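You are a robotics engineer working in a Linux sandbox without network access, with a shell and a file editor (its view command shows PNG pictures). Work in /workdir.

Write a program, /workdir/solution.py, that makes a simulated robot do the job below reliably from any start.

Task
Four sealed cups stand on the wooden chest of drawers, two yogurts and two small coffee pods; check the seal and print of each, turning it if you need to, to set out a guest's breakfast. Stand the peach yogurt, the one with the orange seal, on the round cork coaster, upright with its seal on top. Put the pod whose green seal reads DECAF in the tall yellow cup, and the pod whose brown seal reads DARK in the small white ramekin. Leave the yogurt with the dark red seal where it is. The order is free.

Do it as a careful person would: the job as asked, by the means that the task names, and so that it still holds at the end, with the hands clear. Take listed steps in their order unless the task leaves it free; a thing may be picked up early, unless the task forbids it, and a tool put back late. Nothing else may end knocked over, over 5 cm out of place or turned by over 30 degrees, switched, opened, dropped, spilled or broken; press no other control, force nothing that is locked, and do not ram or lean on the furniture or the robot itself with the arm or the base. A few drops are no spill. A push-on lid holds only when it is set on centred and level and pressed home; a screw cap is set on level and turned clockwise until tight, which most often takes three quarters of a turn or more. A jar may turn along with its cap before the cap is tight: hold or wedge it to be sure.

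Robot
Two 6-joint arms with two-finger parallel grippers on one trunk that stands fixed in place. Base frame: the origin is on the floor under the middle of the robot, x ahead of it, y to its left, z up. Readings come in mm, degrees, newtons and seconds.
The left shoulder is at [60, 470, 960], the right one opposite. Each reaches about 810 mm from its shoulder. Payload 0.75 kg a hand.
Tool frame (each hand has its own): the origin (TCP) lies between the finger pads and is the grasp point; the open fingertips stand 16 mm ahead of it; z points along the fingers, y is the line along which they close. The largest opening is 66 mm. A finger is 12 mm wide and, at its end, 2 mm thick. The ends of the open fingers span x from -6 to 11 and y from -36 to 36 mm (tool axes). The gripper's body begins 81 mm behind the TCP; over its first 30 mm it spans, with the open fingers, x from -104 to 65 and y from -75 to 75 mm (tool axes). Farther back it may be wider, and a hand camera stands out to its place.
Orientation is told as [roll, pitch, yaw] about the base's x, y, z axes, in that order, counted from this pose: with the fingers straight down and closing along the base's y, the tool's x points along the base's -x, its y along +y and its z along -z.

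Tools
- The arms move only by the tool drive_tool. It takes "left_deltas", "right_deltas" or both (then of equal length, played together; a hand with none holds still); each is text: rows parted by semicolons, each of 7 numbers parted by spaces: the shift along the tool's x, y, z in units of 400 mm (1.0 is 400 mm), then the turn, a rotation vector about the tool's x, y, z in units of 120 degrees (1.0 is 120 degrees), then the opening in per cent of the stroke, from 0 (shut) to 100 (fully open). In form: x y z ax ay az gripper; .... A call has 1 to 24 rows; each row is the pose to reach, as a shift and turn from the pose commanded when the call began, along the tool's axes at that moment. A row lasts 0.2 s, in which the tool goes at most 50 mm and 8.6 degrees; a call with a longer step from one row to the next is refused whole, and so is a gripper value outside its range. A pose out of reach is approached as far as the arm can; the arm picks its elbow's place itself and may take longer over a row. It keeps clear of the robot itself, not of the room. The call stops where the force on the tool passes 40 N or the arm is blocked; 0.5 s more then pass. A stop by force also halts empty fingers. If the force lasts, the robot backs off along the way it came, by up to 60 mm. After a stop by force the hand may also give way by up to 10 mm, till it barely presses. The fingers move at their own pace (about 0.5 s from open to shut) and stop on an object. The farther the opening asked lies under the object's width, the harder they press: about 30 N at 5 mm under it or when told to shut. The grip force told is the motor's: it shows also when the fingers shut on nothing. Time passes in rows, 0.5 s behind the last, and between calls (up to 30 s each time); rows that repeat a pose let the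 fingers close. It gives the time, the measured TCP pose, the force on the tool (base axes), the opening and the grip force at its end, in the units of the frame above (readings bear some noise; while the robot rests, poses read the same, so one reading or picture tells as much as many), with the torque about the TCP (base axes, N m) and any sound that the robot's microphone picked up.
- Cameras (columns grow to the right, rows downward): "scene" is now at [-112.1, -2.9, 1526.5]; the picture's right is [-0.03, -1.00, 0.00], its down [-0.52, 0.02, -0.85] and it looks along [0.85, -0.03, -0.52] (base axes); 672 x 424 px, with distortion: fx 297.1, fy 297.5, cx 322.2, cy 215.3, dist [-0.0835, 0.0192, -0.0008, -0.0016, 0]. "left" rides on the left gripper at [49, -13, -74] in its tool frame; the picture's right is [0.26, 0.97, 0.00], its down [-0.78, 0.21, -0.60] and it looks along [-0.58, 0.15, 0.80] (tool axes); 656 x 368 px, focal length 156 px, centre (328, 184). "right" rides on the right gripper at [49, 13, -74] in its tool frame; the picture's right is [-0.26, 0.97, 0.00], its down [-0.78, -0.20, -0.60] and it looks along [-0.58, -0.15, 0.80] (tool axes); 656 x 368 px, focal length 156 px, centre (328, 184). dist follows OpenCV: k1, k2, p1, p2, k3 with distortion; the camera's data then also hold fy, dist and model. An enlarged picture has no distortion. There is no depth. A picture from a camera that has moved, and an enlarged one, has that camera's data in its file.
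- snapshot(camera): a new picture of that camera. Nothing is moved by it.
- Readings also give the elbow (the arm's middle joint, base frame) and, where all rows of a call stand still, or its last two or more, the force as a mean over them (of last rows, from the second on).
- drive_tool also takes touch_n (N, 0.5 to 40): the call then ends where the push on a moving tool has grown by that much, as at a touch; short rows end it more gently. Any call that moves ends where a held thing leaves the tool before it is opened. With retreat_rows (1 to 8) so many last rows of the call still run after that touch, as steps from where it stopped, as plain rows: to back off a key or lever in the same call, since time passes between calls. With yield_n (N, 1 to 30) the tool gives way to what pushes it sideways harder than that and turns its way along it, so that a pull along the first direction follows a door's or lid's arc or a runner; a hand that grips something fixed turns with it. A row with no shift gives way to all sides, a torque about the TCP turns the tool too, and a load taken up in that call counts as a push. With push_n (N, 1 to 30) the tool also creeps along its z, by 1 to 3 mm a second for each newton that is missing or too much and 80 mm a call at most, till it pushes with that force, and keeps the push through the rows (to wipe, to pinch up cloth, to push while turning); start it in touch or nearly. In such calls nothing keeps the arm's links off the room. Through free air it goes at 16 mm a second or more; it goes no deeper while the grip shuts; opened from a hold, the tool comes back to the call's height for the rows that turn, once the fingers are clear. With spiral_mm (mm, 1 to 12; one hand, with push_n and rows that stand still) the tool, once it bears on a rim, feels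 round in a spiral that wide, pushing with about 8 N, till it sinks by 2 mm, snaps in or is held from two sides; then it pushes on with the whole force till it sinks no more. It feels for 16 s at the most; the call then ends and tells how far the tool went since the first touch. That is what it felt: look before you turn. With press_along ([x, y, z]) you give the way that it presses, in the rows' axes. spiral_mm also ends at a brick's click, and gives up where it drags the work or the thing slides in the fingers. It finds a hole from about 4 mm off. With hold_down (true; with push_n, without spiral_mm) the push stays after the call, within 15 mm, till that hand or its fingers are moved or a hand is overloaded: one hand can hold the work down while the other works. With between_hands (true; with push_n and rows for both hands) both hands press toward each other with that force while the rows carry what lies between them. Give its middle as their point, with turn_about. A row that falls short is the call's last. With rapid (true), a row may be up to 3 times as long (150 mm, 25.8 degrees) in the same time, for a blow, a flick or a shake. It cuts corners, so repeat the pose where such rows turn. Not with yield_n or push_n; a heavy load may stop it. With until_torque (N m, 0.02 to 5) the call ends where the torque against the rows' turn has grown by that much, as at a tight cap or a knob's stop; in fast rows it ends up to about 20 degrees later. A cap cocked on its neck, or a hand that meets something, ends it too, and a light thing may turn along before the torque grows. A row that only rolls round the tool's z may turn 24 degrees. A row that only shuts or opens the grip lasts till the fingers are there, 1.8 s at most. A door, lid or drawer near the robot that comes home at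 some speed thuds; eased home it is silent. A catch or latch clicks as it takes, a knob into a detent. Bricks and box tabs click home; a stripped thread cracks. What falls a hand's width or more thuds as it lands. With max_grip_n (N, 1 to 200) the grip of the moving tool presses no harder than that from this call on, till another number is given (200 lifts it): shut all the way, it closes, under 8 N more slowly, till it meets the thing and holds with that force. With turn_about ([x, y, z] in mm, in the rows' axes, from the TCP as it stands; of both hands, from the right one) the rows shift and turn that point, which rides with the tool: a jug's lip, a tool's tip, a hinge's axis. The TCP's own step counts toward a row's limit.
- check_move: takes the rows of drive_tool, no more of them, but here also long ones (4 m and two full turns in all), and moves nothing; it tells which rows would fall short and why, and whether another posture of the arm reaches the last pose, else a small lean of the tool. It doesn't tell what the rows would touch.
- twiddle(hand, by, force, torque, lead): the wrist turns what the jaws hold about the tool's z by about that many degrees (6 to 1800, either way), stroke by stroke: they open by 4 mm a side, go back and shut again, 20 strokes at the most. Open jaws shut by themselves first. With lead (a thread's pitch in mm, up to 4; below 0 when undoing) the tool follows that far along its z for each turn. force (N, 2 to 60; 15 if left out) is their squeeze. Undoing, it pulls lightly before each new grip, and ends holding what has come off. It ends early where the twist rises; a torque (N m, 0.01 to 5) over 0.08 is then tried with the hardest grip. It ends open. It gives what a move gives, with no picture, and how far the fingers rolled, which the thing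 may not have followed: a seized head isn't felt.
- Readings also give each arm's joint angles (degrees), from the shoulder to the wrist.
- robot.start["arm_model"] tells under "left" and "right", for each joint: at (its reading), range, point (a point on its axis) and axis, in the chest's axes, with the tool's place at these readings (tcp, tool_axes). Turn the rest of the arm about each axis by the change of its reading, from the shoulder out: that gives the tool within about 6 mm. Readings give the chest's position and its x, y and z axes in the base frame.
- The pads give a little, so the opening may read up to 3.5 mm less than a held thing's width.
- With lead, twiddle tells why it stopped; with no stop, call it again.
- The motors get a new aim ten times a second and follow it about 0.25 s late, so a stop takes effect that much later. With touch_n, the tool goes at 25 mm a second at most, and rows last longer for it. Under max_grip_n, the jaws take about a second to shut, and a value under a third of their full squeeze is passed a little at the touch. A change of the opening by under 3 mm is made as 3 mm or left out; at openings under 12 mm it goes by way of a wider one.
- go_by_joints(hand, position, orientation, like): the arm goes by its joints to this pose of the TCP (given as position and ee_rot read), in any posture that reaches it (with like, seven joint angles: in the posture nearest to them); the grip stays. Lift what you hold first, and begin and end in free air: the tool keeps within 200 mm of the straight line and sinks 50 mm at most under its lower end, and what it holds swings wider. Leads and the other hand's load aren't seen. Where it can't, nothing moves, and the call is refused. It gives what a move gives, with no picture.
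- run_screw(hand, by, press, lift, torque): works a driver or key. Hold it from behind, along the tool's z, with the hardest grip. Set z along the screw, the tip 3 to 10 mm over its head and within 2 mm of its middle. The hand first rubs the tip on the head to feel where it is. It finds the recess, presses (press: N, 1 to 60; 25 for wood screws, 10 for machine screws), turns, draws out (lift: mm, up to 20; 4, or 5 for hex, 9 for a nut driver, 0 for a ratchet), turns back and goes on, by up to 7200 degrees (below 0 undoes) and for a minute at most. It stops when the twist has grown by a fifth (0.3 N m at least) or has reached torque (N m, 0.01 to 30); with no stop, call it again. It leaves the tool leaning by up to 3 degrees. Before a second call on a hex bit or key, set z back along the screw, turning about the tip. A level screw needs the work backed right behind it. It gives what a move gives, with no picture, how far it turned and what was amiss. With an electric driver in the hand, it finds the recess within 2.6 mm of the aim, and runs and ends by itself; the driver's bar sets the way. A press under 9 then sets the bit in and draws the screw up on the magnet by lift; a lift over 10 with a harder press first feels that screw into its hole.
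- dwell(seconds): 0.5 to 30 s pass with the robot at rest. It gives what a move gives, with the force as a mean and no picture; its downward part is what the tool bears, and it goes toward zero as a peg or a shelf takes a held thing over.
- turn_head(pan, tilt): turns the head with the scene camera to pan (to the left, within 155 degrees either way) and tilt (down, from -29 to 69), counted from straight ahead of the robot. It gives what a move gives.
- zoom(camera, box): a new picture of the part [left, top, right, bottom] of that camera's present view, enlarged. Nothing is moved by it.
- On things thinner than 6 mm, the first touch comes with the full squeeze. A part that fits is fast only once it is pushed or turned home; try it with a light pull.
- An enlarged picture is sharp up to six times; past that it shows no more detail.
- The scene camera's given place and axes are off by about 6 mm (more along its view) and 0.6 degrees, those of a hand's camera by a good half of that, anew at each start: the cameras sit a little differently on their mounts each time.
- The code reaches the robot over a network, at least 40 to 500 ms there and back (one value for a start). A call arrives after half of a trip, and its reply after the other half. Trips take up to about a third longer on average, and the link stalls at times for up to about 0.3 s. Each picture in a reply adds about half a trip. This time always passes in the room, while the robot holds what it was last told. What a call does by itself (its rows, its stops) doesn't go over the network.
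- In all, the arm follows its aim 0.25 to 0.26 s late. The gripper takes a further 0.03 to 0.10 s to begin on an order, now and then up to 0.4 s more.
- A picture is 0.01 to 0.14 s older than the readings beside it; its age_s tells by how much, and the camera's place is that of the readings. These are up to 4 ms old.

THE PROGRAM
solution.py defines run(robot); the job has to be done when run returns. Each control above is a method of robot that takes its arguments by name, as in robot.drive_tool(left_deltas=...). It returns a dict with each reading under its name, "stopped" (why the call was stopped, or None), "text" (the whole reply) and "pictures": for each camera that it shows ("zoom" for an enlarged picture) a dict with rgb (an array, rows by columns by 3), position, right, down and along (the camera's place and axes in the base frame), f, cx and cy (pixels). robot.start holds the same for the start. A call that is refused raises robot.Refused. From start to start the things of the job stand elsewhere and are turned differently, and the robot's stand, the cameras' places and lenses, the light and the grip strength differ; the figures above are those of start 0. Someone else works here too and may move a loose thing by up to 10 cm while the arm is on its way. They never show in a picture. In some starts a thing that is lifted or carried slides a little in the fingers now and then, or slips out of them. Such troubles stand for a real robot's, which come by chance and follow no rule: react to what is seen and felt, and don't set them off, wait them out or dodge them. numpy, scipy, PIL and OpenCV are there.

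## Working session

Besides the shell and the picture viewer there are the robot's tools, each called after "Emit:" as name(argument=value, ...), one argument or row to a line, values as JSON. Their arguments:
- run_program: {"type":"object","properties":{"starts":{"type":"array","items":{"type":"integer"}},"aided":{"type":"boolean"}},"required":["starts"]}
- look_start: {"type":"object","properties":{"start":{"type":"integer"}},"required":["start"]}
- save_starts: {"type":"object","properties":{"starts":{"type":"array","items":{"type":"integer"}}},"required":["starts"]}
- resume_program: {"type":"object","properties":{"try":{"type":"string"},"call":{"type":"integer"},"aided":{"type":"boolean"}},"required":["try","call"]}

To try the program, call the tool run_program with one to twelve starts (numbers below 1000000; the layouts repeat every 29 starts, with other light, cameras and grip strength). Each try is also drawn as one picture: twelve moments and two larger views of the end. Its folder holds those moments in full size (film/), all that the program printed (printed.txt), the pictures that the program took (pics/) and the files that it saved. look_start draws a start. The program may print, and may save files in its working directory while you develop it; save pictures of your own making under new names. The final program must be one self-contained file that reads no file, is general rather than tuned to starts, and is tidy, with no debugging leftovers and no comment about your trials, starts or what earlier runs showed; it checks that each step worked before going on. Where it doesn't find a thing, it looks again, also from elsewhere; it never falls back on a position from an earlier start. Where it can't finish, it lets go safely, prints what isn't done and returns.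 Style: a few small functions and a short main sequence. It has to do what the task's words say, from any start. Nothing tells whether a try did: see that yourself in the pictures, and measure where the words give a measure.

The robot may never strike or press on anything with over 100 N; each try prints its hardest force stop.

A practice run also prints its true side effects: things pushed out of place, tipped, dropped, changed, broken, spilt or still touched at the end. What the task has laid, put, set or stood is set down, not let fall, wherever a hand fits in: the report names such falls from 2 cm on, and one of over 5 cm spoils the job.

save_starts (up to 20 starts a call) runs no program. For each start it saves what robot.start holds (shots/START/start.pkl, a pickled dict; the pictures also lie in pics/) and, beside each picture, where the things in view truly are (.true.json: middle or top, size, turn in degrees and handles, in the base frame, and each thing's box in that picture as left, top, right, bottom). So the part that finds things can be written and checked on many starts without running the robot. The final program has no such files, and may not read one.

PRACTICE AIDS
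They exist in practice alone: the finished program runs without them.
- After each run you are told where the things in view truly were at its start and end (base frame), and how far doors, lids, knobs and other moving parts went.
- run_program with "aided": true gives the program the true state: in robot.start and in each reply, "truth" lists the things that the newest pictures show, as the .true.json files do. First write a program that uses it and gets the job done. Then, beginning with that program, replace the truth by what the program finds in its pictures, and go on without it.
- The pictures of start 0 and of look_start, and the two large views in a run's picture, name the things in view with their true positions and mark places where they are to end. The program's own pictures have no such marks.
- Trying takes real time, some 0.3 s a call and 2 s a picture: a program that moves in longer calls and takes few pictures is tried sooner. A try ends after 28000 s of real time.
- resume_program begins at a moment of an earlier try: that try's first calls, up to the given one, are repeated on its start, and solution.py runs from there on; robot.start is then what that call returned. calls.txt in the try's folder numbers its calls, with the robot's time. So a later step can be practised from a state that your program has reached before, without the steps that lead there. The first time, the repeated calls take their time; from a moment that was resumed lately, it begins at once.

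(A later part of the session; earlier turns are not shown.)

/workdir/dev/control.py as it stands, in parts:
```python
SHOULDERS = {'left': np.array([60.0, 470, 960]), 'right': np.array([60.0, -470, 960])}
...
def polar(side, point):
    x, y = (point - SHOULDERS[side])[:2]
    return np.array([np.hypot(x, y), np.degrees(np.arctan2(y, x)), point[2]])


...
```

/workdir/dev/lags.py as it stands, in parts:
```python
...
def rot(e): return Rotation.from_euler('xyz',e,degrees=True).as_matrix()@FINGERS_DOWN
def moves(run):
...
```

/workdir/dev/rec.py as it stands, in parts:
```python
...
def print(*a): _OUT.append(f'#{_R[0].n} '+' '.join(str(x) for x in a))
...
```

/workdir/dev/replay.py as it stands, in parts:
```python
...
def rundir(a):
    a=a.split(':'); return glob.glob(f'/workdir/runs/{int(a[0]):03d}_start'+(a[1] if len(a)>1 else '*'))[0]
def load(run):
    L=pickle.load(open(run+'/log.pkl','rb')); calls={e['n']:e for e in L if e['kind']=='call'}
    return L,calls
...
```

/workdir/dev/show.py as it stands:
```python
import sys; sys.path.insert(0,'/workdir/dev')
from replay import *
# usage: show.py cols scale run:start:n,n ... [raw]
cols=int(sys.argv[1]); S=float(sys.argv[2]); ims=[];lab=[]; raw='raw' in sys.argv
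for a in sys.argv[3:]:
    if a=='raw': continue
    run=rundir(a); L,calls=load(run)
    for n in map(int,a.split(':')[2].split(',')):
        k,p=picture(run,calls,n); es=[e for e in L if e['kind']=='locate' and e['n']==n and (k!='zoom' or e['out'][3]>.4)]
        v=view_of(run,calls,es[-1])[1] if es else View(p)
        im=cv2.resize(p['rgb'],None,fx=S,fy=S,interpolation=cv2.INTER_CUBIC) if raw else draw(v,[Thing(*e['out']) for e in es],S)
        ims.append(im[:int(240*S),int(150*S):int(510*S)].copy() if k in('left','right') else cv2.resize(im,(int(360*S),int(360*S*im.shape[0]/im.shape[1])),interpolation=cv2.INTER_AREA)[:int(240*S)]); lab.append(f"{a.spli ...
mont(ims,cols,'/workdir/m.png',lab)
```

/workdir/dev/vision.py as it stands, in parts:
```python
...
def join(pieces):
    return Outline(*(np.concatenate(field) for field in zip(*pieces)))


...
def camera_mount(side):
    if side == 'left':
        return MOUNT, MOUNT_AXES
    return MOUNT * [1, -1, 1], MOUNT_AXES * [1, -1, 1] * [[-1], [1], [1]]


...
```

```bash
cd /workdir && python3 - <<'E'
import sys; sys.path.insert(0,'dev')
from lags import *
rows=[]
for a in '10:2 10:3 10:4 10:5 10:6 10:18 7:18 7:1 6:0 11:4 11:7 11:8 11:18'.split():
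    L,calls=load(rundir(a))
    for m in moves(rundir(a)):
        r=calls[m['n']]['r']; j=r[m['h']+'_joint angles']
        rows.append((j[3],np.linalg.norm(m['F']),a,m['n'],m['F'],m['stopped'] is not None,j))
rows.sort(key=lambda r:r[0])
for r in rows[:34]: print('elbow %.1f F %.1f'%r[:2],*r[2:6],r[6])
e=np.array([r[:2] for r in rows])
for lo,hi in((0,25),(25,30),(30,35),(35,40),(40,45),(45,50),(50,60),(60,80),(80,180)):
    k=(e[:,0]>=lo)&(e[:,0]<hi); print(lo,hi,k.sum(),'max F %.1f'%e[k,1].max(initial=0), 'span %.0f'%np.sqrt(306**2+300**2+2*306*300*np.cos(np.radians(lo))))
L,calls=load(rundir('11:18')); print(calls[27]['r']['text'])
E
```

```text
elbow 13.7 F 3.7 10:5 28 [ 1.8 -1.   3.1] False [42.2, 43.6, 0.0, 13.7, -1.1, 84.6, -1.5]
elbow 20.1 F 3.9 10:5 22 [-3.4  1.8  0.7] False [42.2, 40.3, 0.0, 20.1, -0.6, 81.3, -1.2]
elbow 25.9 F 6.9 10:5 20 [-5.1  4.3 -1.8] False [42.2, 37.4, 0.0, 25.9, -0.4, 78.2, -1.1]
elbow 27.4 F 30.5 10:2 22 [-19.4  17.6 -15.6] False [40.1, 34.6, 0.0, 27.4, 3.7, 86.5, -1.8]
elbow 30.5 F 18.5 10:2 28 [-12.2  10.5  -9.2] False [39.7, 33.5, 0.0, 30.5, 3.0, 84.9, -2.3]
elbow 30.8 F 30.8 10:2 20 [-20.8  16.2 -15.9] False [39.6, 33.0, 0.0, 30.8, 4.2, 84.8, -2.1]
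elbow 32.8 F 15.1 11:18 28 [ 7.5 -8.5 10. ] False [49.9, 39.1, 0.0, 32.8, -2.4, 46.2, -0.1]
elbow 33.8 F 9.9 11:18 29 [ 4.2 -4.2  7.9] False [49.9, 39.1, 0.0, 33.8, -2.7, 45.5, 0.0]
elbow 33.9 F 33.6 10:5 27 [-22.9  19.3 -15.2] False [42.2, 35.2, 0.0, 33.9, -0.8, 73.1, -1.4]
elbow 35.3 F 23.8 11:18 26 [ 14.7 -17.9   5.6] False [49.9, 38.8, 0.0, 35.3, -2.0, 44.7, 0.0]
elbow 36.3 F 37.3 11:18 25 [-21.7  26.8 -14.1] False [49.9, 38.8, 0.0, 36.3, -1.6, 44.0, -0.3]
elbow 36.7 F 26.8 11:18 27 [-15.3  18.4 -12. ] True [49.9, 38.5, 0.0, 36.7, -2.5, 43.8, 0.1]
elbow 37.2 F 3.6 7:1 24 [ 2.8 -2.3 -0.1] False [39.3, 29.6, 0.0, 37.2, 2.9, 76.6, 0.2]
elbow 38.2 F 33.8 11:8 28 [-24.4  19.4 -13.1] False [38.0, 36.7, 0.0, 38.2, 4.4, 47.2, -3.4]
elbow 38.3 F 3.0 11:18 31 [ 0.2 -2.5  1.6] False [49.8, 37.0, 0.0, 38.3, -2.7, 43.8, 0.0]
elbow 38.5 F 29.4 7:1 23 [-19.7  16.8 -13.9] False [39.5, 29.3, 0.0, 38.5, 3.0, 75.9, 0.3]
elbow 38.5 F 36.2 11:18 30 [-21.6  24.8 -15.1] True [49.8, 36.8, 0.0, 38.5, -2.7, 43.8, 0.1]
elbow 38.7 F 36.6 10:18 31 [-23.   24.9 -13.7] False [49.4, 38.0, 0.0, 38.7, -1.7, 43.0, -1.1]
elbow 39.4 F 20.1 10:2 27 [-14.2  11.2  -8.8] False [39.9, 30.0, 0.0, 39.4, 3.4, 79.3, -2.6]
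elbow 39.4 F 34.6 11:8 23 [-25.6  18.2 -14.4] False [37.9, 35.8, 0.0, 39.4, 5.0, 47.1, -2.8]
elbow 40.9 F 36.5 10:18 25 [-22.8  25.5 -12.6] False [49.4, 36.6, 0.0, 40.9, -1.4, 40.8, 0.0]
elbow 41.0 F 35.8 11:18 32 [-21.2  24.9 -14.5] True [49.9, 34.9, 0.0, 41.0, -3.0, 43.1, 0.3]
elbow 41.7 F 22.3 10:18 26 [ 13.  -15.1  10.1] False [49.5, 36.5, 0.0, 41.7, -1.8, 40.2, 0.2]
elbow 42.5 F 34.0 10:18 27 [ 20.4 -25.   10.6] False [49.5, 36.5, 0.0, 42.5, -1.7, 40.0, 0.2]
elbow 42.6 F 14.9 7:18 24 [  8.8 -11.7   2.6] False [50.1, 34.5, 0.0, 42.6, -1.2, 40.7, -0.3]
elbow 43.3 F 35.2 7:18 22 [-19.6  25.8 -13.8] False [50.2, 34.5, 0.0, 43.3, -1.2, 40.8, -0.1]
elbow 43.5 F 11.2 11:18 23 [ 7.3 -8.   2.7] False [49.5, 34.3, 0.0, 43.5, -1.4, 40.1, -0.2]
elbow 43.6 F 33.3 11:8 27 [-23.8  19.7 -12.3] False [38.0, 34.9, 0.0, 43.6, 4.9, 43.4, -3.6]
elbow 43.7 F 4.3 10:6 24 [-2.3  2.2 -2.9] False [37.3, 28.4, 0.0, 43.7, 7.9, 60.9, -1.1]
elbow 43.8 F 31.5 10:6 22 [-22.9  15.9 -14.7] False [36.9, 28.4, 0.0, 43.8, 8.6, 60.9, -1.5]
elbow 43.8 F 19.6 7:18 23 [ 12.  -13.5   7.5] False [50.2, 34.5, 0.0, 43.8, -1.6, 40.4, -0.1]
elbow 44.2 F 35.9 10:18 23 [-22.9  24.2 -13.5] False [49.5, 34.7, 0.0, 44.2, -1.1, 39.0, 0.1]
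elbow 45.0 F 34.5 11:18 22 [-20.8  24.4 -12.7] False [49.5, 34.3, 0.0, 45.0, -1.6, 39.9, 0.1]
elbow 45.4 F 30.0 11:8 21 [-22.1  16.6 -11.6] False [38.6, 32.5, 0.0, 45.4, 4.7, 44.2, -2.2]
0 25 2 max F 3.9 span 606
25 30 2 max F 30.5 span 592
30 35 5 max F 33.6 span 585
35 40 11 max F 37.3 span 578
40 45 12 max F 36.5 span 569
45 50 19 max F 34.5 span 560
50 60 63 max F 35.4 span 549
60 80 86 max F 31.1 span 525
80 180 635 max F 23.4 span 464
time: 50.1
left_position: [514.5, -59.9, 1138.1]
left_ee_rot: [4.7, -61.0, -53.3]
left_force: [-15.3, 18.4, -12.0]
left_moment: [-0.27, -0.31, 0.02]
left_finger_gap: 40.9
left_gripper_force: 9.6
left_joint angles: [49.9, 38.5, 0.0, 36.7, -2.5, 43.8, 0.1]
left_elbow: [210.0, 292.0, 1158.1]
right_position: [215.2, -358.9, 1166.4]
right_ee_rot: [-0.3, -41.4, 35.8]
right_force: [-3.1, 1.9, -6.8]
right_moment: [0.19, -0.39, -0.06]
right_finger_gap: 66.0
right_gripper_force: 0.0
right_joint angles: [36.0, -54.5, 0.0, 118.0, -0.5, 75.2, 0.2]
right_elbow: [-109.1, -593.1, 1183.0]
left joints allow a turn about the tool's z of: [170.0, -170.0]
chest position: [-0.1, 0.0, 960.1]
chest axes: [[1.0, 0.0, 0.0], [0.0, 1.0, 0.0], [0.0, 0.0, 1.0]]
head pan, tilt: [5.0, 42.1]
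stops so far: 1, the hardest at 40 N
stopped in row 3 (left hand): the force on the tool passed its limit at 40 N (the readings are from after the stop); the commanded pose is now the measured one
```

```bash
cd /workdir && python3 - <<'E'
import sys; sys.path.insert(0,'dev')
from lags import *
for a in '10:18 7:18 11:18 10:2 10:4 11:4 11:8 10:5 10:6'.split():
    L,calls=load(rundir(a)); rows=[]
    for m in moves(rundir(a)):
        r=calls[m['n']]['r']; j=r[m['h']+'_joint angles']; F=np.linalg.norm(m['F'])
        if F>23: rows.append((j[3],F,polar(m['h'],m['p'])[0],m['lag'][1],m['lag'][2]))
    print(a,' '.join('e%.0f:%.0f(r%.0f %.1f %.1f)'%r for r in sorted(rows)[:13]))
E
python3 - <<'E'
import pickle,glob,json,numpy as np
out=[]
for s in range(29):
    f=glob.glob(f'/workdir/shots/{s}/**/*scene.true.json',recursive=True)
    if not f: continue
    T=json.load(open(f[0])); T=T['things'] if isinstance(T,dict) else T
    g=lambda k:np.array([t for t in T if t['name'].startswith(k)][0]['centre'])[:2]
    c=g('yellow'); out.append((int(np.hypot(*(c-[60,470]))),s,int(np.hypot(*(c-[60,-470]))),int(np.hypot(*(g('decaf')-[60,-470]))),(g('peach')-c).astype(int).tolist()))
for o in sorted(out): print(o,end=' ')
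E
```

```text
10:18 e39:37(r697 -0.8 0.2) e41:36(r696 -0.4 -0.4) e42:34(r696 -2.6 0.4) e44:36(r691 0.1 -1.6) e46:34(r694 -0.6 -0.1) e53:34(r694 -2.8 0.9) e59:29(r661 -0.7 0.1) e61:31(r659 -2.8 0.1) e62:27(r535 -0.3 -0.6)
7:18 e43:35(r688 -0.4 -0.6) e50:31(r689 -0.2 -0.6) e52:35(r689 -3.1 0.4) e56:31(r657 -2.9 0.3) e57:31(r689 -2.3 0.1) e88:23(r592 -3.3 0.4)
11:18 e35:24(r698 -3.5 1.2) e36:37(r699 -0.3 -0.6) e37:27(r698 0.0 0.0) e38:36(r692 0.0 0.0) e41:36(r686 0.0 0.0) e45:34(r687 0.1 -1.6) e59:28(r658 -0.7 0.1) e59:31(r657 -3.2 1.0) e62:26(r540 0.5 -1.2)
10:2 e27:30(r589 -0.6 0.8) e31:31(r587 -0.4 0.5) e50:29(r590 -1.9 1.1) e52:26(r552 -0.0 -0.3)
10:4 e54:29(r681 -0.0 -0.6) e54:26(r682 -2.0 0.5) e55:29(r677 -2.6 0.9) e60:26(r544 0.1 -0.8) e65:25(r676 -2.2 0.6) e69:23(r545 -0.0 -0.5) e69:23(r544 -2.4 0.9)
11:4 e56:27(r678 -0.2 -0.1) e56:29(r674 -2.5 0.6) e58:25(r676 -0.1 -0.4) e59:26(r545 0.3 -1.0)
11:8 e38:34(r686 -0.2 -0.3) e39:35(r683 -0.6 0.6) e44:33(r684 -0.4 0.1) e45:30(r674 -0.3 -0.0) e53:26(r679 -2.1 1.1) e57:24(r552 -0.1 -0.4) e60:27(r644 -0.0 -0.6)
10:5 e34:34(r625 -0.5 0.6) e46:29(r622 -0.7 0.2) e46:24(r623 -1.1 0.8) e48:24(r622 -0.9 0.8) e51:29(r583 0.1 -0.5) e58:25(r547 0.1 -0.5)
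10:6 e44:32(r626 -0.4 0.4) e50:29(r626 -0.3 0.2) e59:28(r627 -1.9 1.1) e59:27(r595 -0.1 -0.2) e60:28(r597 -2.4 0.6) e60:28(r545 0.4 -1.3) e70:24(r543 0.1 -0.9)
(533, 15, 741, 916, [-120, 39]) (562, 12, 692, 834, [-112, -7]) (575, 3, 682, 842, [-115, 8]) (581, 9, 697, 828, [-131, 1]) (589, 1, 713, 927, [-147, 44]) (593, 22, 717, 829, [-153, -7]) (595, 2, 702, 837, [-130, 16]) (597, 13, 721, 855, [-158, -7]) (602, 19, 697, 787, [-147, 14]) (605, 21, 713, 825, [-160, 4]) (607, 20, 714, 806, [-162, 5]) (607, 27, 696, 839, [-150, 18]) (608, 7, 667, 803, [-130, 40]) (615, 0, 651, 779, [-124, 6]) (620, 14, 696, 787, [-160, 27]) (624, 5, 692, 826, [-160, 33]) (632, 6, 718, 869, [-183, 18]) (635, 17, 681, 787, [-161, 48]) (636, 16, 713, 787, [-183, 25]) (643, 28, 737, 823, [-203, 11]) (675, 10, 767, 800, [-245, 9]) (675, 26, 732, 820, [-173, 35]) (677, 11, 723, 836, [-193, 40]) (679, 23, 672, 791, [-167, 57]) (679, 24, 751, 896, [-238, 25]) (680, 8, 716, 805, [-216, 53]) (687, 4, 744, 839, [-239, 37]) (689, 25, 724, 854, [-228, 54]) (690, 18, 612, 715, [-150, 34]) 
```

```bash
cd /workdir && python3 - <<'E'
import sys; sys.path.insert(0,'dev')
from lags import *
for a in '11:18 11:4 11:7 10:3'.split():
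    L,calls=load(rundir(a)); out=[]
    for n,c in calls.items():
        if c['name']=='drive_tool': r=c['r']
        if c['pics'] and list(c['pics'])[0] in SHOULDERS:
            h=list(c['pics'])[0]; p=c['pics'][h]; R=rot(r[h+'_ee_rot']); m,ax=camera_mount(h)
            A=np.array([p[k] for k in('right','down','along')]); R2=(ax.T@A).T
            out.append('%d:%.1f/%.1f'%(n,np.linalg.norm(p['position']-R2@m-r[h+'_position']),np.degrees(Rotation.from_matrix(R.T@R2).magnitude())))
    print(a,list(c['r'].keys()),' '.join(out))
E
python3 dev/show.py 3 1.4 11:18:21,24,40 11:4:20,22,9 2>&1 | tail -1; grep snapshot runs/011_start4/calls.txt | cut -d' ' -f1 | tr '\n' ' '
```

```text
11:18 ['stopped', 'text', '2.25 times; it has an f, cx and cy of its own', 'truth'] 11:1.3/0.1 13:1.4/0.1 15:1.5/0.1 21:1.3/0.1 24:1.0/0.1 40:1.4/0.0 43:1.7/0.0 52:1.2/0.0 55:1.7/0.0 64:1.1/0.1 67:1.3/0.1 76:1.5/0.1 79:1.5/0.1 92:1.8/0.2 94:1.5/0.1 96:1.6/0.1 101:1.6/0.0 103:1.7/0.1 120:1.3/0.1 122:1.3/0.1 125:1.3/0.1 131:1.1/0.0 133:1.4/0.1 154:1.4/0.1 157:1.6/0.1 164:1.2/0.1 167:1.7/0.1 174:1.3/0.1 177:1.7/0.0 184:1.2/0.1 187:1.3/0.1 194:1.4/0.1 197:1.5/0.1
11:4 ['stopped', 'text', '2.66 times; it has an f, cx and cy of its own', 'truth'] 10:1.1/0.1 12:1.2/0.0 14:1.5/0.1 19:1.2/0.2 21:0.7/0.2 37:1.2/0.1 39:1.3/0.0 41:1.6/0.2 48:1.8/0.1 50:1.1/0.1 67:1.8/0.1 69:1.1/0.2 71:1.0/0.0 76:1.1/0.1 79:1.3/0.2
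11:7 ['stopped', 'text', '2.24 times; it has an f, cx and cy of its own', 'truth'] 10:1.1/0.0 12:1.0/0.1 14:1.1/0.0 21:1.1/0.1 24:1.3/0.1 39:1.6/0.0 41:1.4/0.1 43:1.9/0.1 48:1.7/0.2 50:1.7/0.0 67:1.2/0.1 69:1.1/0.1 71:1.0/0.1 78:1.6/0.0 80:1.1/0.0
10:3 ['stopped', 'text', '2.09 times; it has an f, cx and cy of its own', 'truth'] 10:1.1/0.1 12:1.2/0.0 15:1.2/0.0 20:1.3/0.1 22:1.4/0.1 39:1.5/0.2 41:1.2/0.1 45:0.9/0.1 51:1.1/0.1 53:1.4/0.1 69:1.5/0.1 71:1.0/0.1 73:1.2/0.0 80:1.0/0.1 82:1.2/0.1
ValueError: not enough values to unpack (expected 1, got 0)
5 10 12 14 19 21 28 32 37 39 41 48 50 58 62 67 69 71 76 79 86 90 
```

```bash
cd /workdir && cat dev/control.py
```

```text
SHOULDERS = {'left': np.array([60.0, 470, 960]), 'right': np.array([60.0, -470, 960])}
FINGERS_DOWN = np.diag([-1.0, 1.0, -1.0])
UPPER_ARM, FOREARM, WRIST_BACK, WRIST_REACH = 306, 300, 200, 595
STROKE = 66
PAD = np.array([2.0, 0, 8])
HAND_POINTS = np.concatenate([*both_fingers(np.linspace([5, 3, 16], [24, 29, -60], 7), STROKE),
                              grid([25, 75, 15], 12.5) + [0, 0, -96], grid([15, 30, 15], 15) + [50, 0, -92],
                              grid([35, 35, 70], 35) + [0, 0, -190]])

AREAS, AREA_SPREAD = [np.array([490, y, TOP]) for y in (-240, 40, 320)], np.array([190, 170, 0])
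TUMBLED = [unit(np.array([0.01, 0, -1])), *unit(radials(np.arange(12) * np.pi / 6) + 0.12 * UP)]
FLOOR, CLEARANCE = 5.5, 27

# How a thing is moved: the hand's possible tilts, the grip's height over the thing's centre and its force,
# how far short of the target the hand first stops to see it, and how high the hand stays over the target's rim.
Job = namedtuple('Job', 'name target tilts grip_height force short over_rim')
JOBS = [Job('decaf', 'cup', range(35, 70, 3), 7, 10, 35, 15),
        Job('dark', 'ramekin', range(35, 70, 3), 7, 10, 0, 7),
        Job('peach', 'coaster', [55], -15.5, 14, 0, 8)]
Way = namedtuple('Way', 'room hand pick_axes place_axes')


class Trouble(Exception):
    """A step did not work out."""


def tool_axes(tilt, heading):
    """Fingers leaning out from straight down by tilt, toward heading (degrees), and closing level."""
    return Rotation.from_euler('yz', [-tilt, heading], degrees=True).as_matrix() @ FINGERS_DOWN


def polar(side, point):
    x, y = (point - SHOULDERS[side])[:2]
    return np.array([np.hypot(x, y), np.degrees(np.arctan2(y, x)), point[2]])


def from_polar(side, radius, bearing, z):
    return SHOULDERS[side] * [1, 1, 0] + radius * radials(np.radians(bearing)) + UP * z


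def posture(side, position, axes):
    """The angles of waist, shoulder, elbow and wrist at a pose of the tool, with a point and the axis of each joint."""
    shoulder, wrist = SHOULDERS[side], position - WRIST_BACK * axes[:, 2]
    radius, bearing, z = polar(side, wrist)
    out = radials(np.radians(bearing))
    span = min(np.linalg.norm(wrist - shoulder), UPPER_ARM + FOREARM - 1)
    rise = np.arctan2(z - shoulder[2], radius) + np.arccos((UPPER_ARM ** 2 + span ** 2 - FOREARM ** 2) / (2 * UPPER_ARM * span))
    fold = np.arccos((span ** 2 - UPPER_ARM ** 2 - FOREARM ** 2) / (2 * UPPER_ARM * FOREARM))
    droop = np.arctan2(-axes[2, 2], axes[:, 2] @ out) + rise - fold
    elbow = shoulder + UPPER_ARM * (np.cos(rise) * out + np.sin(rise) * UP)
    joints = [(shoulder, UP), *((point, np.cross(UP, out)) for point in (shoulder, elbow, wrist))]
    return np.array([bearing, *np.degrees([-rise, fold, droop])]), joints


def lag_limits(radius):
    """How far waist, shoulder, elbow and wrist trail their command (degrees) while their angles fall and grow."""
    return np.array([[-0.15, -max(0.5, (radius - 170) / 180), -0.8, -0.35], [0.15, 0.35, 0.25, 0.2]])


def lead(side, position, axes, lag):
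    """The pose to command so that joints which trail by lag leave the tool at the given pose."""
    for (point, axis), angle in zip(posture(side, position, axes)[1][::-1], lag[::-1]):
        turn = Rotation.from_rotvec(axis * angle, degrees=True).as_matrix()
        position, axes = point + turn @ (position - point), turn @ axes
    return position, axes


class Hand:
    """One arm. Its axes are the read ones put right by what its camera has seen of upright things."""

    def __init__(self, robot, side):
        self.robot, self.side = robot, side
        self.twist, self.mount, self.load, self.opening = np.eye(3), None, None, STROKE
        self.read(robot.start)
        self.aim = self.position, self.read_axes

    def read(self, reply):
        self.position = np.array(reply[self.side + '_position'])
        self.read_axes = Rotation.from_euler('xyz', reply[self.side + '_ee_rot'], degrees=True).as_matrix() @ FINGERS_DOWN
        self.gap = reply[self.side + '_finger_gap']

    @property
    def axes(self):
        return self.read_axes @ self.twist

    def play(self, poses, **options):
        for first in range(0, len(poses), 24):
            origin, frame = self.aim
            rows = [[*(position - origin) @ frame / 400, *Rotation.from_matrix(frame.T @ axes).as_rotvec(degrees=True) / 120,
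                     100 * self.opening / STROKE] for position, axes in poses[first:first + 24]]
            text = '; '.join(' '.join(f'{value:.5f}' for value in row) for row in rows)
            reply = self.robot.drive_tool(**{self.side + '_deltas': text}, **options)
            self.read(reply)
            self.aim = poses[first:first + 24][-1]
            if reply['stopped']:
                self.aim = self.position, self.read_axes
                raise Trouble(f'the {self.side} arm was stopped: {reply["stopped"]}')

    def glide(self, position, axes=None, pace=35):
        """Ease to a pose, swinging about the shoulder at up to pace mm a row and leading the joints' friction."""
        start, end = polar(self.side, self.position), polar(self.side, position)
        turn = np.zeros(3) if axes is None else Rotation.from_matrix(self.read_axes.T @ axes @ self.twist.T).as_rotvec()
        length = np.linalg.norm((end - start) * [1, np.radians(max(start[0], end[0])), 1])
        count = max(4, int(1.6 * max(length / pace, np.degrees(np.linalg.norm(turn)) / 6)) + 1)
        angles = posture(self.side, self.position, self.read_axes)[0]
        lag = posture(self.side, *self.aim)[0] - angles
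        excess = lag - np.clip(lag, *lag_limits(start[0]))
        excess = np.array([np.minimum(excess, 0), np.maximum(excess, 0)])
        poses = []
        for share in (1 - np.cos(np.pi * np.arange(1, count + 1) / count)) / 2:
            spot = start + share * (end - start)
            pose = from_polar(self.side, *spot), self.read_axes @ Rotation.from_rotvec(share * turn).as_matrix()
            before, angles = angles, posture(self.side, *pose)[0]
            lag = np.clip(lag + np.clip(5 * (angles - before), -0.9, 0.9), *(lag_limits(spot[0]) + excess))
            poses.append(lead(self.side, *pose, lag))
        self.play(poses + poses[-1:])

    def reach(self, position, axes, pace=35, within=3):
        """Glide to a pose, and again while the soft joints leave the tool off it."""
        for _ in range(3):
            self.glide(position, axes, pace)
            if np.linalg.norm(position - self.position) < within:
                break

    def grip(self, opening, **options):
        self.opening = opening
        self.play([self.aim] * 4, **options)

    def rise(self, z, within):
        if self.position[2] < z - within:
            self.reach(np.append(self.position[:2], z), self.axes, 18, within)

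    def rest(self):
        """Draw back to beside the chest, out of the head's view of it."""
        inward = -35 if self.side == 'left' else 35
        self.rise(1140, 12)
        bearing = polar(self.side, self.position)[1]
        if abs(bearing) < 10 or bearing * inward < 0:
            self.glide(from_polar(self.side, 180, bearing, 1160), tool_axes(40, bearing))
        self.glide(from_polar(self.side, 190, inward, 1160), tool_axes(40, inward))

    def look(self):
        picture = self.robot.snapshot(camera=self.side)['pictures'][self.side]
        if self.mount is None:
            mount, quality = mount_from_fingers(picture, self.side, self.gap)
            if quality < 0.7:
                raise Trouble('the fingers are not seen clearly')
            self.mount = mount
        view = View(picture, self.position + self.axes @ self.mount, camera_mount(self.side)[1] @ self.axes.T)
        for finger in both_fingers(FINGER_HULL, self.gap):
            view.hide(self.position + finger @ self.axes.T)
        return view

    def sight(self, view, thing, spread, slack, lean):
        """Where a thing is as this arm reckons; how a standing thing seems to lean corrects the hand's axes."""
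        seen = locate(view, thing, spread, slack, 8 if is_lying(thing) else lean)
        if seen.quality < 0.48:
            raise Trouble(f'the {thing.name} is not seen from the {self.side} hand')
        if is_lying(thing):
            return seen
        upright = turn_onto(seen.axis, thing.axis)
        self.twist = self.read_axes.T @ upright @ self.axes
        return thing._replace(centre=self.position + upright @ (seen.centre - self.position))

    def hold(self, thing):
        self.load = thing._replace(centre=(thing.centre - self.position) @ self.axes, axis=thing.axis @ self.axes)

    def held(self):
        return self.load._replace(centre=self.position + self.axes @ self.load.centre, axis=self.axes @ self.load.axis)

    def is_holding(self):
        return self.load is not None and self.gap > 1.7 * SHAPES[self.load.name].foot

    def let_go(self):
        """Open no wider than needed, draw the fingers off the thing, and then open fully."""
        thing, self.load = self.held(), None
        self.grip(min(STROKE, 1.18 * self.gap))
        if thing.name in PODS:
            self.glide(self.position + 35 * UP, pace=10)
        else:
            if self.position[2] > thing.centre[2]:
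                self.glide(np.append(self.position[:2], thing.centre[2] - 7), pace=8)
            self.glide(self.position + 18 * UP - 60 * unit(self.axes[:, 2] * [1, 1, 0]), pace=10)
        self.opening = STROKE

    def back_off(self):
        self.load = None
        if self.gap > 5:
            self.grip(STROKE)
        self.glide(self.position - 50 * self.axes[:, 2], pace=12)
        self.opening = STROKE


def is_lying(thing):
    return abs(thing.axis[2]) < 0.7


def apart(a, b):
    return np.linalg.norm((a - b)[..., :2], axis=-1)


def head_areas(robot):
    """Enlarged pictures of the chest's top from the head, each with the middle and the spread of what it covers."""
    scene = View(robot.snapshot(camera='scene')['pictures']['scene'])
    for middle in AREAS:
        corners = scene.project(middle + (grid([1, 1, 0], 1) * (AREA_SPREAD + 45))[:, None] + [0 * UP, 80 * UP]).reshape(-1, 2)
        box = np.clip([*corners.min(0), *corners.max(0)], 0, scene.rgb.shape[1::-1] * 2)
        yield View(robot.zoom(camera='scene', box=[int(v) for v in box])['pictures']['zoom']), middle, AREA_SPREAD


def hand_areas(hand):
    """A picture of the chest's top from a raised hand, with the middle and the spread of each patch near it."""
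    bearing = polar(hand.side, AREAS[1])[1]
    hand.glide(from_polar(hand.side, 340, bearing, 1220), tool_axes(35, bearing))
    view = hand.look()
    hand.rest()
    return [(view, middle, [65, 65, 0]) for middle in AREAS[1] + grid([130, 400, 0], 130) if apart(middle, view.position) < 450]


def search(areas, tumbled=None):
    """The things that stand on the chest, and the pod named as tumbled also where it lies or stands on its seal."""
    areas, things = list(areas), {}
    for name, axes, least in [(name, [UP], 0.48) for name in SHAPES] + [(tumbled, TUMBLED, 0.74)] * (tumbled in PODS):
        if name in things:
            continue
        height = SHAPES[name].height / 2
        guesses = [(view, Thing(name, middle + UP * height, axis), spread) for view, middle, spread in areas for axis in axes]
        seen, view = max(((locate(view, guess, spread, 8, 10 if is_lying(guess) else 1), view) for view, guess, spread in guesses),
                         key=lambda pair: pair[0].quality)
        if seen.quality > least:
            ray = seen.centre - view.position
            things[name] = seen._replace(centre=seen.centre + ray * (TOP + height - seen.centre[2]) / ray[2],
                                         axis=seen.axis if is_lying(seen) else axes[0])
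            for view in {area[0] for area in areas}:
                view.hide(hull_of(seen))
    return things


def search_further(hands, things, job):
    """Look for what the head has missed from each hand in turn."""
    for hand in hands:
        if job.name not in things or job.target not in things:
            things = {**search(hand_areas(hand), job.name), **things}
    for name in (job.name, job.target):
        if name not in things:
            raise Trouble(f'the {name} is not found')
    return things


def top_of(thing):
    return thing.centre[2] + SHAPES[thing.name].height / 2


def beside(points, thing):
    """How far the points lie outside the upright cylinder round a thing."""
    return apart(points, thing.centre) - SHAPES[thing.name].cap * (1.3 if is_lying(thing) else 1)


def room_for(points, things):
    return np.min([np.maximum(beside(points, thing), points[:, 2] - top_of(thing)) for thing in things], initial=15)


def way_in(side, spot, tilt, swings, others):
    """The room and the tool's axes of the best way in to a spot that the arm also reaches well above it."""
    best = -np.inf, None
    for swing in swings:
        axes = tool_axes(tilt, polar(side, spot)[1] + swing)
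        swept = spot + np.concatenate([HAND_POINTS - [0, 0, back] for back in (0, 30, 60, 90)]) @ axes.T
        if np.linalg.norm(spot + 45 * UP - WRIST_BACK * axes[:, 2] - SHOULDERS[side]) < WRIST_REACH:
            best = max(best, (room_for(swept, others) - 0.3 * abs(swing), axes), key=lambda way: way[0])
    return best


def grip_point(job, thing):
    return thing.centre + UP * job.grip_height * thing.axis[2] ** 2


def plan(hands, things, job):
    """The hand and its axes for taking a thing and for putting it down, with the most room among the others."""
    thing, target = things[job.name], things[job.target]
    others = [other for other in things.values() if other.name != job.name]
    outsiders = [other for other in others if other.name != job.target]
    drop = np.append(target.centre[:2], max(top_of(target) + job.over_rim, grip_point(job, thing)[2] + 2 * FLOOR))
    swings, ways = range(-40, 41, 10), []
    for hand in hands:
        radius, bearing, _ = polar(hand.side, thing.centre)
        square = (np.degrees(np.arctan2(thing.axis[1], thing.axis[0])) - bearing) % 90
        for tilt in job.tilts:
            approach = (min(tilt, 45), [square, square - 90]) if is_lying(thing) else (min(tilt, 55), swings)
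            room, axes = way_in(hand.side, grip_point(job, thing) + 4 * UP, *approach, others)
            room_there, axes_there = way_in(hand.side, drop, tilt, swings, outsiders)
            ways.append(Way(min(room, room_there) - 0.07 * tilt - 0.005 * radius, hand, axes, axes_there))
    best = max(ways, key=lambda way: way.room)
    if best.room < -25:
        raise Trouble(f'there is no clear way to take the {job.name} to the {job.target}')
    return best[1:]


def pick(hand, job, thing, axes):
    """Close in on a thing by sight, first from above, and grip it."""
    overhead = tool_axes(35, polar(hand.side, thing.centre)[1])
    hand.glide(np.append(thing.centre[:2], top_of(thing) + 10) - 75 * overhead[:, 2], overhead)
    thing = hand.sight(hand.look(), thing, [30, 30, 12], 8, 4)
    for back, spread, slack, lean in ((75, [20, 20, 10], 5, 2), (30, [12, 12, 6], 3, 1)):
        hand.reach(grip_point(job, thing) - axes @ (PAD + [0, 0, back]), axes, 20, back / 10)
        thing = hand.sight(hand.look(), thing, spread, slack, lean)
    hand.reach(grip_point(job, thing) - axes @ PAD, axes, 10, 2.5)
    hand.grip(0, max_grip_n=job.force)
    hand.hold(thing)
    if not hand.is_holding():
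        raise Trouble(f'the {job.name} is not between the fingers')


def carry(hand, over, axes, things, within=7):
    """Lift the load clear of what lies on the way and take it to above a point."""
    shift = (over - axes @ hand.load.centre - hand.position) * [1, 1, 0]
    points = np.concatenate([hand.position + HAND_POINTS @ hand.axes.T, hull_of(hand.held())])
    swept = np.concatenate([points + share * shift for share in np.linspace(0, 1, 20)])
    depths = [top_of(thing) - swept[beside(swept, thing) < 6, 2].min(initial=np.inf) for thing in things]
    goal = hand.position + shift + UP * max(0, CLEARANCE + max([TOP - swept[:, 2].min(), *depths]))
    hand.rise(goal[2], 6)
    hand.reach(goal, axes, 25, within)


def look_past_load(hand):
    """Check how the load now hangs in the fingers, and give a view of what lies round it."""
    if not hand.is_holding():
        raise Trouble(f'the {hand.load.name} has left the fingers')
    view = hand.look()
    seen = locate(view, hand.held(), [6, 6, 16], 4, 5)
    if seen.quality > 0.5:
        hand.hold(seen)
    view.hide(hull_of(hand.held()))
    return view


def set_down(hand, over, axes, floor, lowest=0):
    """Lower the load at a point till it is on the floor or the hand is as low as it may go, and let go."""
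    hang = hand.position[2] - hull_of(hand.held())[:, 2].min()
    hand.reach(np.append((over - axes @ hand.load.centre)[:2], max(floor + hang, lowest)), axes, 8)
    if not hand.is_holding():
        raise Trouble(f'the {hand.load.name} has left the fingers')
    hand.let_go()


def place(hand, job, axes, things):
    """Bring the load over its target by sight and put it down there."""
    target, ahead = things[job.target], unit(axes[:, 2] * [1, 1, 0])
    for short, spread, slack in ((job.short, [30, 30, 6], 5), (0, [12, 12, 4], 3)):
        carry(hand, target.centre - short * ahead, axes, {**things, job.target: target}.values())
        target = hand.sight(look_past_load(hand), target, spread, slack, 0.5)
    carry(hand, target.centre, axes, [target], 5)
    set_down(hand, target.centre, axes, foot_of(target)[2] + FLOOR, top_of(target) + job.over_rim)


def put_back(robot, hand, origin, axes, things):
    """Stand the load on a free spot near where it was taken."""
    carry(hand, origin.centre, axes, things.values())
    others = [thing for thing in {**things, **search(head_areas(robot))}.values() if thing.name != origin.name]
    points = np.concatenate([HAND_POINTS @ axes.T + origin.centre - axes @ hand.load.centre, hull_of(origin)])
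    shifts = [shift for shift in grid([75, 75, 0], 15) if shift[0] >= 0]
    shift = max(shifts, key=lambda shift: room_for(points + shift, others) - 0.1 * np.linalg.norm(shift))
    carry(hand, origin.centre + shift, axes, others)
    set_down(hand, origin.centre + shift, axes, hull_of(origin)[:, 2].min())


def move(robot, hands, things, job):
    """Take a thing to its target; whatever happens, the hand ends empty and at rest."""
    hand, pick_axes, place_axes = plan(hands, things, job)
    try:
        pick(hand, job, things[job.name], pick_axes)
        origin = hand.held()
        offset = origin.centre - things[job.name].centre
        others = {name: thing._replace(centre=thing.centre + offset) for name, thing in things.items() if name != job.name}
        try:
            place(hand, job, place_axes, others)
        except Trouble:
            if hand.is_holding():
                put_back(robot, hand, origin, pick_axes, others)
            raise
    except Trouble:
        hand.back_off()
        raise
    finally:
        hand.rest()


def is_done(job, things, delivered):
    """Whether the thing is seen on or in its target; a pod let go inside counts if it is seen nowhere else."""
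    if job.target not in things:
        return False
    if job.name not in things:
        return delivered and job.name in PODS
    return apart(things[job.name].centre, things[job.target].centre) < (25 if job.name in PODS else 15)


def finish(robot, hands, job):
    """Look and move the thing till the job is seen to be done; if it cannot be done, give the reason."""
    delivered, reason = False, None
    for tries_left in range(5, -1, -1):
        things = search(head_areas(robot), job.name)
        if is_done(job, things, delivered):
            return None
        if not tries_left:
            return reason
        try:
            things = search_further(hands, things, job)
            if not is_done(job, things, delivered):
                delivered = False
                move(robot, hands, things, job)
            delivered, reason = True, 'it is not seen in its place afterwards'
        except (Trouble, robot.Refused) as trouble:
            reason = str(trouble)


def run(robot):
    robot.turn_head(pan=5, tilt=42)
    hands = [Hand(robot, side) for side in SHOULDERS]
    for hand in hands:
        hand.rest()
    failed = [job for job in JOBS if finish(robot, hands, job)]
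    things = search(head_areas(robot))
    for job in JOBS:
        if job in failed or not is_done(job, things, True):
            reason = finish(robot, hands, job)
            if reason:
                print(f'Not done: {job.name} to {job.target}; {reason}.')
```

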